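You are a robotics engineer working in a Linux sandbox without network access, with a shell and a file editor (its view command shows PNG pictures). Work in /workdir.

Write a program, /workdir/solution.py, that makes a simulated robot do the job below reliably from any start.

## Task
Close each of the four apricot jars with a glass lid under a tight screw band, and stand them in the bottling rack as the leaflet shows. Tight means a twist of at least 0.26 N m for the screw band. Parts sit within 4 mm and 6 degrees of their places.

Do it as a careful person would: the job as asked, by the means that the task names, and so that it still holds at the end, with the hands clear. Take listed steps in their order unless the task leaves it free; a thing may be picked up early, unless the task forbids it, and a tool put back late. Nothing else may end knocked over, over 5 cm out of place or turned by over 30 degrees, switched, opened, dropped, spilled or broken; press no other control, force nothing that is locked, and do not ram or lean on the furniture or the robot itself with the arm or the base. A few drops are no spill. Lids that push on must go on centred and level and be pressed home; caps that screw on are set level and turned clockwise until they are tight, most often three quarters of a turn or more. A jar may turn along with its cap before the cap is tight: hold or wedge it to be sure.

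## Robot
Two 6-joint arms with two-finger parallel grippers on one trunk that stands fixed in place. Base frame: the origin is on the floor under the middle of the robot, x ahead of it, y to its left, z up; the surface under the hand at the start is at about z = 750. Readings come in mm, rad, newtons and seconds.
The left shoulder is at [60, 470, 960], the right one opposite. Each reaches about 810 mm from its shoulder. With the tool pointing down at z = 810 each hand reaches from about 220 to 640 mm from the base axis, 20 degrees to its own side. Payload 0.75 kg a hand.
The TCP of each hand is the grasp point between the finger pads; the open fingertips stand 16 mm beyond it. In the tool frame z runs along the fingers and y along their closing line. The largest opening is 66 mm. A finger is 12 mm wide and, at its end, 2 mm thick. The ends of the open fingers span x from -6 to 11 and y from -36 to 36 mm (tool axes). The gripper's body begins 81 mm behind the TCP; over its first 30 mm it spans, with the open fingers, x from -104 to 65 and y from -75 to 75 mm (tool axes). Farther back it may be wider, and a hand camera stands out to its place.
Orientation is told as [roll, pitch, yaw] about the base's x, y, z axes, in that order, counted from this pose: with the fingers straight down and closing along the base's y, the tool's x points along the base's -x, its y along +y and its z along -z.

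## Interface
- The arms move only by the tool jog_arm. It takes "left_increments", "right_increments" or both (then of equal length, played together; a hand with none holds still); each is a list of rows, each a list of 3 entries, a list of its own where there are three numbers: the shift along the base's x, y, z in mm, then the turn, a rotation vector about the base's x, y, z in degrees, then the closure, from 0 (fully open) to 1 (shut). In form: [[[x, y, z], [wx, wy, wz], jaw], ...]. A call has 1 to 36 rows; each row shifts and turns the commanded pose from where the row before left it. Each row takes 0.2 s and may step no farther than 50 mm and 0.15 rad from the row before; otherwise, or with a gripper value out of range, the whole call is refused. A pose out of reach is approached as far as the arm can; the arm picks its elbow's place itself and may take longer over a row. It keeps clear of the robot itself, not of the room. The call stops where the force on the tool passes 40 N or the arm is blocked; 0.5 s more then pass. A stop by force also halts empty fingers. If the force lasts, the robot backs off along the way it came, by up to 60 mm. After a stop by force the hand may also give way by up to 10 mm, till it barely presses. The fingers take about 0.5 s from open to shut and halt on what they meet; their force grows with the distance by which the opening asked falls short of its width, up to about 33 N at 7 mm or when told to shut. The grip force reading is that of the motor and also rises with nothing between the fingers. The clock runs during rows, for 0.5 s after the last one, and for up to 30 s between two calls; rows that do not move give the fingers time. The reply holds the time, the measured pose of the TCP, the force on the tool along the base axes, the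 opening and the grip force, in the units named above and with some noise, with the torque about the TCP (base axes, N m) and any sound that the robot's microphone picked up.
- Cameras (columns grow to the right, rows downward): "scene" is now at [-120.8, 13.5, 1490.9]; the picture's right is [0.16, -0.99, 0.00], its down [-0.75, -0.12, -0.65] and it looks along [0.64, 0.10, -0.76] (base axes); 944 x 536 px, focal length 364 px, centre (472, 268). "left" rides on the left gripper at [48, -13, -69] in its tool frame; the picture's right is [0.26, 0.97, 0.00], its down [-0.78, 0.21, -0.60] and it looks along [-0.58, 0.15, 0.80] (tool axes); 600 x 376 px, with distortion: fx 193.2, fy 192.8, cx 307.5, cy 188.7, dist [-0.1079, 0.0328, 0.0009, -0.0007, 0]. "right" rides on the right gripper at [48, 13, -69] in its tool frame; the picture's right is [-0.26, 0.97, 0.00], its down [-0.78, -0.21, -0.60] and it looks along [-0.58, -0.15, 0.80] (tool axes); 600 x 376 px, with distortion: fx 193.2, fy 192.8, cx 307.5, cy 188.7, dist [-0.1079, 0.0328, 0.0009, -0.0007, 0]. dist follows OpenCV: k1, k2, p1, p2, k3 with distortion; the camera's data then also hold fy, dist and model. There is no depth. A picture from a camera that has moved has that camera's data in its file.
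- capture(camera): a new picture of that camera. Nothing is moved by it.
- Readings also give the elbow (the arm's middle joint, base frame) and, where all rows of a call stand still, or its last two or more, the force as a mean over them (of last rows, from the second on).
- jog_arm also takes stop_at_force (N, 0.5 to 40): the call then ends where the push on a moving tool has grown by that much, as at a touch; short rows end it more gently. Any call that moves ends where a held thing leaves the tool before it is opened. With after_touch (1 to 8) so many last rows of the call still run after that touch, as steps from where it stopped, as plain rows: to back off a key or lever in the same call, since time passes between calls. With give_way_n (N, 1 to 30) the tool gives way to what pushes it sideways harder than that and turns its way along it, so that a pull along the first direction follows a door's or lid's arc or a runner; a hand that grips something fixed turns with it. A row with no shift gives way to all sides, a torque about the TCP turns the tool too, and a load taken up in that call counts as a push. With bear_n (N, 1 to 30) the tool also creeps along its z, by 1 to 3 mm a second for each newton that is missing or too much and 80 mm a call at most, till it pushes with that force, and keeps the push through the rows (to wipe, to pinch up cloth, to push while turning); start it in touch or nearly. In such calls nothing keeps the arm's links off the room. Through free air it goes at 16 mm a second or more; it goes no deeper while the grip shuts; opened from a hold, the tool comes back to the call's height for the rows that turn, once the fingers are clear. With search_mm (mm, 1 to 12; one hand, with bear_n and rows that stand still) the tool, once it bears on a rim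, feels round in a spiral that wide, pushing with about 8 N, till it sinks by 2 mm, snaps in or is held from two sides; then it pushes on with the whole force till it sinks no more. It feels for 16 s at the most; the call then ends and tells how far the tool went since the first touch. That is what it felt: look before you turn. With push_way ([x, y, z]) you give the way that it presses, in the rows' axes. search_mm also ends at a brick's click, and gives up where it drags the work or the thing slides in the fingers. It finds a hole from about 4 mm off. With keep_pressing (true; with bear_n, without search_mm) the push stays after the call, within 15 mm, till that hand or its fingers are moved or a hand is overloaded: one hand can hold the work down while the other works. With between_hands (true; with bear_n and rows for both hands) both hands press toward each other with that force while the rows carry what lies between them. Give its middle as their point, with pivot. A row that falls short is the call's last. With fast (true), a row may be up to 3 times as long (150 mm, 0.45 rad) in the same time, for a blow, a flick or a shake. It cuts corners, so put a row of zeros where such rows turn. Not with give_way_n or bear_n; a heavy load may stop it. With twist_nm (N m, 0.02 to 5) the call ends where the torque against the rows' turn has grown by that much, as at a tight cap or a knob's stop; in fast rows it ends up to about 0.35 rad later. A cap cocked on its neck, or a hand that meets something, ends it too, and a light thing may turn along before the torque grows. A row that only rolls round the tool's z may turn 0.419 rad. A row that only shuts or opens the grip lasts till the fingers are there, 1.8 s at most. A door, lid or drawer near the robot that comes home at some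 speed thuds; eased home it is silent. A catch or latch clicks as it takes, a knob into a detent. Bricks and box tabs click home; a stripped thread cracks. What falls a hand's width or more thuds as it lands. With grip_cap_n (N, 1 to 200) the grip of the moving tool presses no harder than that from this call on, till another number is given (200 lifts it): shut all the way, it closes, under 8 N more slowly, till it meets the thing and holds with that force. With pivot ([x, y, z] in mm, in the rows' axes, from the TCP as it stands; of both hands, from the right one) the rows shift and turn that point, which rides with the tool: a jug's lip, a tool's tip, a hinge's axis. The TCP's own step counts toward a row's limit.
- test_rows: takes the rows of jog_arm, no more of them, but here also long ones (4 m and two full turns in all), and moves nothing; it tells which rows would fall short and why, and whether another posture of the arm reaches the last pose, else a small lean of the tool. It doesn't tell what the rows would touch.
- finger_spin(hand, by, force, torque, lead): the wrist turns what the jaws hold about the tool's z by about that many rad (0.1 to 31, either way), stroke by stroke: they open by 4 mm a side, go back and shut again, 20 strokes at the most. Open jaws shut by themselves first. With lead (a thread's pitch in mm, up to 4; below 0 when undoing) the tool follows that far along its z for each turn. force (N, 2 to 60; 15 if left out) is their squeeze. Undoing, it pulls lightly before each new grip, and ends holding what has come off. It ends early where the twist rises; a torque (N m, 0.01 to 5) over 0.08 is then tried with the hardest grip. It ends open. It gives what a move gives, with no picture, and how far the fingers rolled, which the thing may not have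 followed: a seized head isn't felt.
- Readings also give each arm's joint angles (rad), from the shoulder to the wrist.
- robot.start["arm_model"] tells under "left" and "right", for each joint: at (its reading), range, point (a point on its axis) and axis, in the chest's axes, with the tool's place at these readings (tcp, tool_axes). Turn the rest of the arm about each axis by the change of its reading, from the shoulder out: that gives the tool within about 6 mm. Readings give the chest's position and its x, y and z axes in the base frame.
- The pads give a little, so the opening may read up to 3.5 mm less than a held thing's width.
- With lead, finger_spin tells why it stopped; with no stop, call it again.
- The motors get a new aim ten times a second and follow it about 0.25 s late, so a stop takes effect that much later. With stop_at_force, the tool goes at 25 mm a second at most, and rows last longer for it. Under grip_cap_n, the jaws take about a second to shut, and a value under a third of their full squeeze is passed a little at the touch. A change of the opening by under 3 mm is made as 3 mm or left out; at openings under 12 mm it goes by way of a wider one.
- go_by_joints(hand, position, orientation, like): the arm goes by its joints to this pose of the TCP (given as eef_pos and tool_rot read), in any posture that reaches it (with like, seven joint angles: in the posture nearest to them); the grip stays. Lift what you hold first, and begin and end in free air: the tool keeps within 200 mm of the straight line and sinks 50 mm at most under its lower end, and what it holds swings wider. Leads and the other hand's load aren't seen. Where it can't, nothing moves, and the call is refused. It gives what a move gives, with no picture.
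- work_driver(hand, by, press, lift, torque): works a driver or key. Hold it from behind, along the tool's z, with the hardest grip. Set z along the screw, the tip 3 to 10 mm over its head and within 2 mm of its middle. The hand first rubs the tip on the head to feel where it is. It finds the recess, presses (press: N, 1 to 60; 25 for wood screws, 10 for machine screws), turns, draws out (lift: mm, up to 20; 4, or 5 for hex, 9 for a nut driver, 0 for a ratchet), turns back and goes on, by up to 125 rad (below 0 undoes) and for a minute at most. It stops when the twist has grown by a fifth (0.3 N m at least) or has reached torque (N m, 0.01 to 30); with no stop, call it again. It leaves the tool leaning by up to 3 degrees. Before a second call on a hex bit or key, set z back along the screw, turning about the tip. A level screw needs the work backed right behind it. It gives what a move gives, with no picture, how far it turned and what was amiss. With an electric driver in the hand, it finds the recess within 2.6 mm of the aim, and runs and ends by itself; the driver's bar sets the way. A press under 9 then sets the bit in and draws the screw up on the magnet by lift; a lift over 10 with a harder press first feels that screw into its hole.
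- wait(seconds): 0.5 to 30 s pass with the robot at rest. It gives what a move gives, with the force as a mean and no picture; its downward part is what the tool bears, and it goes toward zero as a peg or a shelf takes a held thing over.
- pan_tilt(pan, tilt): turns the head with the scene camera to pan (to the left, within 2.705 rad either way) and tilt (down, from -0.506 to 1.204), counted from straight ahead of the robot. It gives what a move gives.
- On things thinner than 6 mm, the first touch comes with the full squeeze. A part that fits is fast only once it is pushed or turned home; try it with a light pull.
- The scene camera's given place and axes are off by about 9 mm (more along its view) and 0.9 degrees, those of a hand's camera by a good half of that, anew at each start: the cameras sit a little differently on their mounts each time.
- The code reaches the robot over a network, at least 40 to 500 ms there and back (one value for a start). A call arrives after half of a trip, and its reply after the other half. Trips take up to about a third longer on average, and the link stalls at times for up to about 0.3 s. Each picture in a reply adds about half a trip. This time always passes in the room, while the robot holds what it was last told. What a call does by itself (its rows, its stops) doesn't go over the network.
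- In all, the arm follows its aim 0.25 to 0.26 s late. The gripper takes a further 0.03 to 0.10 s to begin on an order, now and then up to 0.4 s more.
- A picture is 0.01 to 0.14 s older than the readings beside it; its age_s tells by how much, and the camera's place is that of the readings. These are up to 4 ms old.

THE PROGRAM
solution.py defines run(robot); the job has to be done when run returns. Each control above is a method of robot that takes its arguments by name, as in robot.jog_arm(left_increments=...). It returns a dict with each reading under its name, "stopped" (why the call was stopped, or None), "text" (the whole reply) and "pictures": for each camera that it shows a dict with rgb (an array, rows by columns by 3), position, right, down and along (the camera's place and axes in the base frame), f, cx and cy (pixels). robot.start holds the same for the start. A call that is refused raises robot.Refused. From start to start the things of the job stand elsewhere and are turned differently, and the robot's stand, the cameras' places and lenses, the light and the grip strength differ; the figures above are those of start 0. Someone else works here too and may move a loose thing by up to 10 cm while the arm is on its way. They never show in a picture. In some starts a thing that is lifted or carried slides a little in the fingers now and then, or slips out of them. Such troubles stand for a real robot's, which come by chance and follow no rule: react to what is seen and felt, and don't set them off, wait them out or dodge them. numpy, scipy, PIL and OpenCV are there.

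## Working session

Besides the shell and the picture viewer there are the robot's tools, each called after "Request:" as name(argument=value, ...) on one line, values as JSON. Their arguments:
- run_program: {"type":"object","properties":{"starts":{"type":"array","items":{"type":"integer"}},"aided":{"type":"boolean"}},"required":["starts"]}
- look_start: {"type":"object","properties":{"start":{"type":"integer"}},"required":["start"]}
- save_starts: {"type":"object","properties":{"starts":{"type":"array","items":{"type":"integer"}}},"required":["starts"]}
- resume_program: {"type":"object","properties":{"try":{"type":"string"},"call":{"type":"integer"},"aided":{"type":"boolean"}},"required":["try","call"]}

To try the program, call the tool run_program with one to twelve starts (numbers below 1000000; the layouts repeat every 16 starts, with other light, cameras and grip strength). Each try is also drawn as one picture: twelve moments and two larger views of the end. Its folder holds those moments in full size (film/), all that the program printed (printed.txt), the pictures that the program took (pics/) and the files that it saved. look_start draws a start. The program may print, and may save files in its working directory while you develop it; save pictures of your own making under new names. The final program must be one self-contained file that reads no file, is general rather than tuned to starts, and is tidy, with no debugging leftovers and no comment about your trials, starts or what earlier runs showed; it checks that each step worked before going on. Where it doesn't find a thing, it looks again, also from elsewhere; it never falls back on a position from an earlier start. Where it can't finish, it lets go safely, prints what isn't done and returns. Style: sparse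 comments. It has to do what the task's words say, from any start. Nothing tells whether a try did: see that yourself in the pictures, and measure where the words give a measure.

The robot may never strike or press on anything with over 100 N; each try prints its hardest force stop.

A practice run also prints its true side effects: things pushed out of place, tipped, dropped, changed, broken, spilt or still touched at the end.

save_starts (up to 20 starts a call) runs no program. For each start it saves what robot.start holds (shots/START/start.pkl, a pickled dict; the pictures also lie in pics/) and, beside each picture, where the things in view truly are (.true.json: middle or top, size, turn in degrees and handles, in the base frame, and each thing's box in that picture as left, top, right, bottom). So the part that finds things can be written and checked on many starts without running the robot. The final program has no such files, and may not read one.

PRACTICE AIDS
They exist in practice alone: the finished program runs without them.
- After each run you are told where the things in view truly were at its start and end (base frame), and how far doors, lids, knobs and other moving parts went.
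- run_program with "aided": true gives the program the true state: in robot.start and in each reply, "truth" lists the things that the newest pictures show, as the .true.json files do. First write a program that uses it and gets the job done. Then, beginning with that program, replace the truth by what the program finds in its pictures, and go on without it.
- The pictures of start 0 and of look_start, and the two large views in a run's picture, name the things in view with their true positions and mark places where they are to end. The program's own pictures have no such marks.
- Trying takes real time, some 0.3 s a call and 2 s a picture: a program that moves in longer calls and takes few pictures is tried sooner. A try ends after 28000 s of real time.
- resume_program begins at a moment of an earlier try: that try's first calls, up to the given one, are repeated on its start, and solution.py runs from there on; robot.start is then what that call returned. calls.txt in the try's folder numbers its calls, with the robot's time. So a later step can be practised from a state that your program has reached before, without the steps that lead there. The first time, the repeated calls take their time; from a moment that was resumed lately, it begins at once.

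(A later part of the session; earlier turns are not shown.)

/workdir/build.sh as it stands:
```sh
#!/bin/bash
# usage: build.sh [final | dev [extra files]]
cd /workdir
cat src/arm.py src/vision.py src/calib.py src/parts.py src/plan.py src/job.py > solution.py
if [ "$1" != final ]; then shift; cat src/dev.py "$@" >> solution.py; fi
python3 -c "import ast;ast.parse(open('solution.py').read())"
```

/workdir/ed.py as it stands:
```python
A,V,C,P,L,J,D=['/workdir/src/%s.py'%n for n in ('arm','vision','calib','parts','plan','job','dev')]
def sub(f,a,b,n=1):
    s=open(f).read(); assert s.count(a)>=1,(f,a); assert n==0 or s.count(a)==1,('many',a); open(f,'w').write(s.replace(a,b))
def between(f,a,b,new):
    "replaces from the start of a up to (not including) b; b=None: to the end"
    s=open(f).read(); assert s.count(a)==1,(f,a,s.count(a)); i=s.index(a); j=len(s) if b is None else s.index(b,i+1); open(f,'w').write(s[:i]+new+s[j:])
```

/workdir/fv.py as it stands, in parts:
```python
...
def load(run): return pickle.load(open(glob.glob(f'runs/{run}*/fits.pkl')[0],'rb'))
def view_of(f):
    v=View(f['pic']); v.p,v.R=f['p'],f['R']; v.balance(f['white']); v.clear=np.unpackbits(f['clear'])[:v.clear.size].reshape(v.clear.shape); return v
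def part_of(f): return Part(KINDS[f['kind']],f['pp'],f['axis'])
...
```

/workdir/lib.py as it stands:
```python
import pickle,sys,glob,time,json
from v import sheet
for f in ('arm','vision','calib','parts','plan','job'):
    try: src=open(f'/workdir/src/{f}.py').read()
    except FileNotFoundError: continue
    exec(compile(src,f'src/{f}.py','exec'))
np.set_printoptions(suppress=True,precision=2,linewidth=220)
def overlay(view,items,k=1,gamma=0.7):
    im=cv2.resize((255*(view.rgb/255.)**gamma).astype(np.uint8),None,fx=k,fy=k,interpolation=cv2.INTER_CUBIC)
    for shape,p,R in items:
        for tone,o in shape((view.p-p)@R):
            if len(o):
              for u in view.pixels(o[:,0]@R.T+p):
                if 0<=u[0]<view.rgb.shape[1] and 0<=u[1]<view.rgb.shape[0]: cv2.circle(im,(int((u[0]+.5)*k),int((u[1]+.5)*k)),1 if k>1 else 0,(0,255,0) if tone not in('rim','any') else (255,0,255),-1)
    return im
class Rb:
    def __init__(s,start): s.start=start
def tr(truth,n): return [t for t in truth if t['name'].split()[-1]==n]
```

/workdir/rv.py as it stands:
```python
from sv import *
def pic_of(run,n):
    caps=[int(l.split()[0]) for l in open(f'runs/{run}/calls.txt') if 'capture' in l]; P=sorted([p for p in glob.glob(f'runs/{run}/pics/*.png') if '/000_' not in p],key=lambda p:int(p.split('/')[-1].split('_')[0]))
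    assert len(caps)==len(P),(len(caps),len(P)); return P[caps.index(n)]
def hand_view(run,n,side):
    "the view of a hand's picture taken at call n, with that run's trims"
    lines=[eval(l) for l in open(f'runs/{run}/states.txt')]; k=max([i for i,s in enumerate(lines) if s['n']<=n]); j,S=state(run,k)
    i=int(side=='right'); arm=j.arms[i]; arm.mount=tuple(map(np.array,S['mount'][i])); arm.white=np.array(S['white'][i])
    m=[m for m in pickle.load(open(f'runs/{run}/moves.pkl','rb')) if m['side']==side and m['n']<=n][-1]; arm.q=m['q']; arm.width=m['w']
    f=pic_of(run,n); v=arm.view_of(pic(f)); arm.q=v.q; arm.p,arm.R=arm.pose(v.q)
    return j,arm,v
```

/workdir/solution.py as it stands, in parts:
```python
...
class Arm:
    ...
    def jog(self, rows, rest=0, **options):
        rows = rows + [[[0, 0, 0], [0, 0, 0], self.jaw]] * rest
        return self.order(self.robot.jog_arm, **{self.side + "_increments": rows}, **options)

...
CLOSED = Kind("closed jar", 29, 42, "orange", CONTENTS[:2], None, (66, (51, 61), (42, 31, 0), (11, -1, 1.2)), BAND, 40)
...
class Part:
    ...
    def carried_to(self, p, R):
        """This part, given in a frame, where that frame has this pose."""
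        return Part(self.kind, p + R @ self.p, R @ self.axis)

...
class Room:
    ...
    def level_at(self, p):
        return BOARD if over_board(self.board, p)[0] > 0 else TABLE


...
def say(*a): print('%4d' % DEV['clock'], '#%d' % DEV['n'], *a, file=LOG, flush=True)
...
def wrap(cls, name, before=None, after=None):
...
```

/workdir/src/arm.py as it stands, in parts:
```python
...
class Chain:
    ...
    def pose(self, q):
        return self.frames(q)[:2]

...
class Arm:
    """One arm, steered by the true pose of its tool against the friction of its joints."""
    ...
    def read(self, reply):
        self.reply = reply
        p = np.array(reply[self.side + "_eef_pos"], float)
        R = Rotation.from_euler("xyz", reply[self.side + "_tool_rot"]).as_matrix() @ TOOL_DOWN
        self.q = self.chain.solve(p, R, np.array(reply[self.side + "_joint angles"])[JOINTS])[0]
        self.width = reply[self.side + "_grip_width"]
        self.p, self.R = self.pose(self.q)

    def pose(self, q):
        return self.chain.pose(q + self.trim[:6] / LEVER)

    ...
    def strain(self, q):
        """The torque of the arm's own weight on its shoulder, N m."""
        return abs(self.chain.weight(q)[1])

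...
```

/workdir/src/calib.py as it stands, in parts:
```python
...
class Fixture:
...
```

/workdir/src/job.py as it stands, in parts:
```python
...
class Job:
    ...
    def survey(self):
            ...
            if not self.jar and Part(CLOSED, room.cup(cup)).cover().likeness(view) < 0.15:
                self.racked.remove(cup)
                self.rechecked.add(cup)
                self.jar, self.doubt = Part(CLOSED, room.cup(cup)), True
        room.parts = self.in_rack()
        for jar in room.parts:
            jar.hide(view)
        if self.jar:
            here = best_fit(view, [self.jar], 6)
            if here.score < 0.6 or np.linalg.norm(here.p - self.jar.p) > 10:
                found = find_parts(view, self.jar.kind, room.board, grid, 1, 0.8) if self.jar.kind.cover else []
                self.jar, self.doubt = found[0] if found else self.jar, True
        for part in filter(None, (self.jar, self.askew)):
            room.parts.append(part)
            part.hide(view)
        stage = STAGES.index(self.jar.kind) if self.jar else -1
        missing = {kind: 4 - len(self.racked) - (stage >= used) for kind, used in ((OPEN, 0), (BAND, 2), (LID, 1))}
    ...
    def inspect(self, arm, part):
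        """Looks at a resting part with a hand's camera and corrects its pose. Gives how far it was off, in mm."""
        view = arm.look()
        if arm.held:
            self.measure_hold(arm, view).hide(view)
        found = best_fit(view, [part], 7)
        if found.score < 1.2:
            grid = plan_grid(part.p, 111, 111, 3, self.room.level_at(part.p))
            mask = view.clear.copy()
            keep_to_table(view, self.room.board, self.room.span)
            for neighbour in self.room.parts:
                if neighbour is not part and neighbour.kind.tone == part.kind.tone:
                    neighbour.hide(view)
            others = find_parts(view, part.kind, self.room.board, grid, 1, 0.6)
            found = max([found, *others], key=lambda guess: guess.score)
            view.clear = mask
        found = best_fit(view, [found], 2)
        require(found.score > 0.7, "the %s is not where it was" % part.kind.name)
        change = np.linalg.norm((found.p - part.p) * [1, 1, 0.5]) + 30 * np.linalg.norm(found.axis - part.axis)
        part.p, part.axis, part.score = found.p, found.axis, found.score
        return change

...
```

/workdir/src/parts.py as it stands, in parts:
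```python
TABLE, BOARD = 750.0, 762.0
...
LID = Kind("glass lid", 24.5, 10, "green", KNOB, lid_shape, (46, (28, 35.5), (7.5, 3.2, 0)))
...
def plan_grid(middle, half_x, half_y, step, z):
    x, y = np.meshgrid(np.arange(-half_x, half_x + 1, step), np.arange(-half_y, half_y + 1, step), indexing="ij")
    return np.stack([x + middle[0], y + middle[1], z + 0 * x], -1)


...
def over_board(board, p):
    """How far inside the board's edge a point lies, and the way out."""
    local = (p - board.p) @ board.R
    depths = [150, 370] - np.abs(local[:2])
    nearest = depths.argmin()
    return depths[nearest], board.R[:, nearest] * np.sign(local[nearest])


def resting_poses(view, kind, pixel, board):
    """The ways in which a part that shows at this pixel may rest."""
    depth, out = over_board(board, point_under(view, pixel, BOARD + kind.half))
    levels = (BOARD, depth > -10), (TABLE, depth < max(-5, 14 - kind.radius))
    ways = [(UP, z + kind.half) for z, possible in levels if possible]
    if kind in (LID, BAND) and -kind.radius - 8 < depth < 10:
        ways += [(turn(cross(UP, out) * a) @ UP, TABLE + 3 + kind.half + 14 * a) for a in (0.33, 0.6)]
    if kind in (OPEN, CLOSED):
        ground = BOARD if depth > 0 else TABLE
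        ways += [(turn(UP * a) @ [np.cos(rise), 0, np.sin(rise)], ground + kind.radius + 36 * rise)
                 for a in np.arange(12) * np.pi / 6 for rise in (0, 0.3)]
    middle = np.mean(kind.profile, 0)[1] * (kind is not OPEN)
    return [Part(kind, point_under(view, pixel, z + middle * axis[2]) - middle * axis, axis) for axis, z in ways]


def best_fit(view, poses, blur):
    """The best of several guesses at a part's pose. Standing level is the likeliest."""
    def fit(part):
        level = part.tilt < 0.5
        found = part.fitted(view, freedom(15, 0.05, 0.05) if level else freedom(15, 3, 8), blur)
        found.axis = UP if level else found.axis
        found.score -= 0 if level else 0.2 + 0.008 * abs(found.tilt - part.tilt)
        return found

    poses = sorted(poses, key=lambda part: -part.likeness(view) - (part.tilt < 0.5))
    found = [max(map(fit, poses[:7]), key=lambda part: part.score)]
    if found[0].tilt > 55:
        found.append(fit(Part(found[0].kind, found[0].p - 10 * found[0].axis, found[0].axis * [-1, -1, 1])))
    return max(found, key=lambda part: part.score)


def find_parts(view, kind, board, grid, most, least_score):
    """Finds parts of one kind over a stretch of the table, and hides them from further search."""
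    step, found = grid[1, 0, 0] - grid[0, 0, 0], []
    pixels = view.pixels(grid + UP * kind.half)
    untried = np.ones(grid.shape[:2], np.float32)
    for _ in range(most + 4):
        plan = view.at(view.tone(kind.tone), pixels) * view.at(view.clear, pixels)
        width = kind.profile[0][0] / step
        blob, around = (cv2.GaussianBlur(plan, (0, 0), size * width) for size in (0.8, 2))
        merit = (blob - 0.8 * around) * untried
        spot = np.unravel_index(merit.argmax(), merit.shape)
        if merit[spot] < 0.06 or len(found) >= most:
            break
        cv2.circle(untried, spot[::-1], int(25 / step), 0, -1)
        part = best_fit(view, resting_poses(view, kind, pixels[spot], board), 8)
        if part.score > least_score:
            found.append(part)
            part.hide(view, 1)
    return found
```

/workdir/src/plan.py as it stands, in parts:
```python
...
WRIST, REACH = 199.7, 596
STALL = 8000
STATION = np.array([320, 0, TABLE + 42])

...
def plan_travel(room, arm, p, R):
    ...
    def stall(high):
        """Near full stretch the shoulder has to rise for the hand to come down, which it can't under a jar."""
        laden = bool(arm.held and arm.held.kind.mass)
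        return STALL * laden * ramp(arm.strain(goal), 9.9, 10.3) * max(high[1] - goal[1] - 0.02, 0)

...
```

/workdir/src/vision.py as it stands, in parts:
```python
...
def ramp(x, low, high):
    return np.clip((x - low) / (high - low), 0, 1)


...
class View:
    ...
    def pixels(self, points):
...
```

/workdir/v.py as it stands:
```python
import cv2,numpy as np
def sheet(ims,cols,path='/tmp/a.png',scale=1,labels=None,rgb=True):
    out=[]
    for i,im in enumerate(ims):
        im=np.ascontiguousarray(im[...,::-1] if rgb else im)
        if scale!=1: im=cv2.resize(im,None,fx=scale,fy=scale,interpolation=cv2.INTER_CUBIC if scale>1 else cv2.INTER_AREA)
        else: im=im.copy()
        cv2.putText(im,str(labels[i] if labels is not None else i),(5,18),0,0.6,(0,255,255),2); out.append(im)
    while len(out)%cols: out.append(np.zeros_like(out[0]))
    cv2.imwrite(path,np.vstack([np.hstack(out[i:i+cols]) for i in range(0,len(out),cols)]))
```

```bash
cd /workdir; cat > e.py <<'E'
from ed import *
sub(L,"return STALL * laden * ramp(arm.strain(goal), 9.9, 10.3) * max(high[1] - goal[1] - 0.02, 0)","return 12000 * laden * ramp(arm.strain(goal), 9.7, 10.1) * max(high[1] - goal[1] - 0.045, 0)")
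sub(L,"STALL = 8000\n","")
E
python3 e.py
cat > t.py <<'E'
from lib import *
import re
np.set_printoptions(precision=0,suppress=True,linewidth=200)
n_runs=0
for d in sorted(glob.glob('runs/0[45]*')):
    try: log=open(d+'/log.txt',errors='ignore').read().split('\n')[:3000]
    except Exception: continue
    n_runs+=1
    for i,l in enumerate(log):
        if 'held thing left' in l or 'slipped out' in l:
            pk=[x for x in log[:i] if ' pick ' in x and 'TROUBLE' not in x][-1:]; gr=[x for x in log[:i] if '  grip ' in x][-1:]
            n=int(l.split('#')[1].split()[0]); at=''
            try:
                M=pickle.load(open(d+'/moves.pkl','rb')); st=pickle.load(open(f'shots/{int(d.split("start")[1])%16}/start.pkl','rb'))
                side='left' if gr[0].split('grip ')[1][0]=='l' else 'right'; a=Arm(Rb(st),side)
                g=int(gr[0].split('#')[1].split()[0]); P=[a.chain.pose(m['q'])[0] for m in M if m['side']==side and g<=m['n']<=n]; at=P[-1]-P[0]
            except Exception as e: pass
            print(d[5:],pk[0][:60] if pk else '','| dt',int(l.split()[0])-int(gr[0].split()[0]),'moved',at,l[10:50])
print(n_runs)
E
python3 t.py
```

```text
042_start49  241 #162 pick screw band [ 621.4 -377.1  771. ] T0 s1.47 ba | dt 11 moved [-8. 10. 14.]    reply jog_arm stopped in row 13 (righ
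042_start49  539 #340 pick screw band [631.9 324.  771. ] T0 s1.26 band  | dt 12 moved [-7. 11. 11.]    reply jog_arm stopped in row 12 (righ
042_start50  202 #119 pick open jar [373.7 327.2 804. ] T0 s1.25 jar err | dt 2 moved [ 0. -1. 36.]    reply jog_arm stopped in row 5 (left 
042_start50  976 #540 pick screw band [419.7 528.  766.1] T21 s1.49 band | dt 19 moved [ 10. -22.   4.]    reply jog_arm stopped in row 9 (right
042_start50  976 #540 pick screw band [419.7 528.  766.1] T21 s1.49 band | dt 12 moved [-13.  18.   7.]    reply jog_arm stopped in row 10 (righ
042_start50  976 #540 pick screw band [419.7 528.  766.1] T21 s1.49 band | dt 11 moved [-12.  17.   6.]    reply jog_arm stopped in row 9 (right
048_start52  370 #271 pick glass lid [618.3 498.7 760. ] T0 s1.48 lid er | dt 2 moved [-1.  0. 36.]    reply jog_arm stopped in row 5 (left 
048_start52  370 #271 pick glass lid [618.3 498.7 760. ] T0 s1.48 lid er | dt 3 moved [-1.  0. 36.] !! TROUBLE in measure_hold the glass lid
049_start72  729 #457 pick glass lid [ 656.7 -176.1  772. ] T0 s1.46 lid | dt 9 moved [-194.  152.  179.]    reply go_by_joints stopped (right han
052_start106 1119 #777 pick closed jar [321.9   0.3 792. ] T0 s1.54 jar e | dt 2 moved [-0. -2. 39.]    reply jog_arm stopped in row 5 (left 
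052_start81 1081 #757 pick closed jar [605.2 -51.2 808. ] T0 s0.00 jar e | dt 2 moved     reply jog_arm stopped in row 5 (right
052_start81 1695 #1197 pick closed jar [604.9 -50.9 808. ] T0 s0.00 jar  | dt 2 moved      reply jog_arm stopped in row 5 (righ
052_start81 5682 #4103 pick closed jar [603.6 -50.4 808. ] T0 s0.00 jar  | dt 2 moved      reply jog_arm stopped in row 5 (righ
052_start81 7649 #5535 pick closed jar [602.4 -50.4 808. ] T0 s0.00 jar  | dt 5 moved      reply jog_arm stopped in row 5 (righ
052_start84  499 #316 pick glass lid [617.4 496.5 760. ] T0 s1.36 lid er | dt 7 moved [-118. -191.  100.]    reply go_by_joints stopped (left hand
052_start87   89 #80 pick open jar [ 664.7 -147.6  804. ] T0 s1.02 jar e | dt 7 moved [-49. -26.  81.]   reply jog_arm stopped in row 5 (right 
053_start116  795 #493 pick open jar [ 547.1 -338.3  792. ] T0 s1.06 jar  | dt 5 moved [ 1.  0. 72.]    reply jog_arm stopped in row 5 (right
053_start116 1082 #672 pick closed jar [322.3   0.2 792. ] T0 s1.40 jar e | dt 5 moved [92.  2. 53.]    reply go_by_joints stopped (left hand
053_start122  343 #225 pick closed jar [318.4 -23.2 792. ] T0 s1.39 jar e | dt 2 moved [-1. -1. 38.]    reply jog_arm stopped in row 5 (left 
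053_start125  637 #410 pick closed jar [317.3   4.4 792. ] T0 s1.40 jar e | dt 2 moved [ 1. -2. 39.]    reply jog_arm stopped in row 5 (left 
53
```

```bash
cd /workdir; cat > e.py <<'E'
from ed import *
sub(P,'''def best_fit(view, poses, blur):
    """The best of several guesses at a part's pose. Standing level is the likeliest."""
''','''def cuts_board(board, part):
    """Whether a part on the table's level would reach into the board."""
    return part.p[2] - part.kind.half < BOARD - 6 and over_board(board, part.p)[0] > 9 - part.kind.radius


def best_fit(view, poses, blur, board):
    """The best of several guesses at a part's pose. Standing level is the likeliest."""
''')
sub(P,'''        found.score -= 0 if level else 0.2 + 0.008 * abs(found.tilt - part.tilt)
''','''        found.score -= 0.3 * cuts_board(board, found) if level else 0.2 + 0.008 * abs(found.tilt - part.tilt)
''')
sub(P,"resting_poses(view, kind, pixels[spot], board), 8)","resting_poses(view, kind, pixels[spot], board), 8, board)")
sub(P,"depth < max(-5, 14 - kind.radius))","depth < -5)")
sub(J,"best_fit(view, [self.jar], 6)","best_fit(view, [self.jar], 6, room.board)")
sub(J,"best_fit(view, [part], 7)","best_fit(view, [part], 7, self.room.board)")
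sub(J,"best_fit(view, [found], 2)","best_fit(view, [found], 2, self.room.board)")
E
python3 e.py; cat fv.py | head -30; cat tsv2.py | head -40
```

```text
from lib import *
KINDS={k.name:k for k in (LID,BAND,OPEN,LIDDED,BANDED,CLOSED)}
def load(run): return pickle.load(open(glob.glob(f'runs/{run}*/fits.pkl')[0],'rb'))
def view_of(f):
    v=View(f['pic']); v.p,v.R=f['p'],f['R']; v.balance(f['white']); v.clear=np.unpackbits(f['clear'])[:v.clear.size].reshape(v.clear.shape); return v
def part_of(f): return Part(KINDS[f['kind']],f['pp'],f['axis'])
def show(f,part=None,tone=None):
    v=view_of(f); part=part or part_of(f)
    if tone: v.rgb=np.repeat((255*v.tone(tone)).astype(np.uint8)[...,None],3,2)
    im=overlay(v,[(part.kind.shape,part.p,part.R)]); im[v.clear==0]=im[v.clear==0]*0.7+np.array([0,0,60]); return im
if __name__=='__main__':
    F=load(sys.argv[1]); ns=list(map(int,sys.argv[2:])); S=[f for f in F if f['n'] in ns]
    sheet([show(f) for f in S],2 if len(S)<5 else 3,labels=['%d %s'%(f['n'],f['tag']) for f in S])
from rv import *
for d in sorted(glob.glob(sys.argv[1])):
    run=d[5:]; j,v=scene(run,2); S=eval(open(d+'/states.txt').readline()); j.room.span=S['span']
    T=json.load(open(f'shots/{int(run.split("start")[1])%16}/pics/000_scene.true.json')); T=T['things'] if isinstance(T,dict) else T
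    j.park=lambda a:0; j.scene_view=lambda: v; j.survey(); board=j.room.board
    B=np.array(tr(T,'board')[0]['centre'])+[0,0,6.]; out=''
    for p in j.room.parts:
        l=tr(T,p.kind.name.split()[-1]); E=[np.linalg.norm(board.p+board.R@(t['centre']-B)-p.p) for t in l]
        t=l[np.argmin(E)]
        if min(E)>8 or abs(t['tilt']-p.tilt)>10 or t['tilt']>10 or p.score<1: out+=' [%s e%.0f T%.0f/%d s%.2f]'%(p.kind.name.split()[-1],min(E),p.tilt,t['tilt'],p.score)
    print(run,len(j.room.parts),out)
```

```bash
cd /workdir; cat > t.py <<'E'
from fv import *
F=load('053_start122')
for f in F:
    if f['n'] in (644,646):
        v=view_of(f); part=part_of(f); board=Fixture(board_shape,*f['board'])
        a=best_fit(v,[part],7,board); o=find_parts(v,LID,board,plan_grid(part.p,111,111,3,TABLE),1,0.6)
        print(f['n'],a.p,a.score,[(x.p,x.tilt,x.score) for x in o])
E
python3 t.py; (timeout 250 python3 tsv2.py 'runs/053_start11*' > /tmp/a.txt 2>&1 & timeout 250 python3 tsv2.py 'runs/053_start12*' > /tmp/b.txt 2>&1; wait; cat /tmp/a.txt /tmp/b.txt)
```

```text
644 [417.73 471.64 760.  ] 0.9379596581532439 [(array([415.29, 468.46, 770.07]), np.float64(32.54940955575176), np.float64(1.4415679252035))]
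646 [418.71 471.99 760.  ] 0.9220780795171899 [(array([415.59, 469.26, 769.82]), np.float64(30.949181885598623), np.float64(1.2965078827726004))]
053_start113 12 
053_start114 12  [band e1 T21/18 s1.50]
053_start116 12  [jar e13 T0/73 s1.03]
053_start117 12 
053_start118 12  [band e3 T26/20 s1.30]
053_start119 12  [lid e16 T0/30 s1.13]
053_start120 12  [band e2 T28/24 s1.29]
053_start121 12 
053_start122 11  [lid e6 T45/33 s1.01]
053_start123 11 
053_start125 12  [jar e15 T82/90 s0.70]
053_start127 12  [lid e2 T34/38 s0.91]
```

```bash
cd /workdir; cat > src/drop.py <<'E'

_rng = np.random.default_rng()
DROPS = []
_swing = Arm.swing
class Enough(Exception): pass
def _drop_swing(arm, goal, splits=2):
    if DEV['clock'] > 1750: raise Enough()
    job = DEV['job']
    if arm.held and splits == 2 and len(DROPS) < 4 and DEV['clock'] > (DROPS[-1] + 200 if DROPS else 0) and _rng.random() < (0.5 if arm.held.kind is CLOSED else 0.25):
        s = _rng.uniform(0.15, 0.9)
        _swing(arm, arm.q + s * (goal - arm.q))
        at = arm.held.carried_to(arm.p, arm.R); DROPS.append(DEV['clock'])
        arm.jaw = 0.0 if arm.held.kind is not LID else 0.3; arm.jog([], rest=3); arm.jaw = 1.0; arm.jog([], rest=4)
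        say('!! DROP', arm.held.kind.name, at.p, 'height %.0f' % (at.p[2] - at.kind.half - job.room.level_at(at.p)), 'w', arm.width, 'rack', job.room.rack.p)
        DEV['dropped'] = at
        return False
    return _swing(arm, goal, splits)
Arm.swing = _drop_swing
def _after_drop(r, m, j):
    at = DEV.pop('dropped', None)
    if at:
        word = {'glass lid': 'lid', 'screw band': 'band'}.get(at.kind.name, 'jar')
        say('!! LANDED', [(np.round(t['centre']).astype(int).tolist(), t['tilt']) for t in DEV['truth'] if t['name'].endswith(word)])
wrap(Job, 'survey', after=_after_drop)
E
./build.sh dev src/drop.py; tail -25 solution.py | head -5
```

```text
wrap(Arm, 'close_in', after=lambda r, m, arm, target, R, way, stages, tip=(0, 0, 0): not arm.held and stages[-1] == 0 and say('  closed in', arm.side[0], 'miss', arm.p - target, 'lag', arm.lag, 'lean %.0f' % np.degrees(np.arccos(-arm.R[2, 2]))))

_rng = np.random.default_rng()
DROPS = []
_swing = Arm.swing
```

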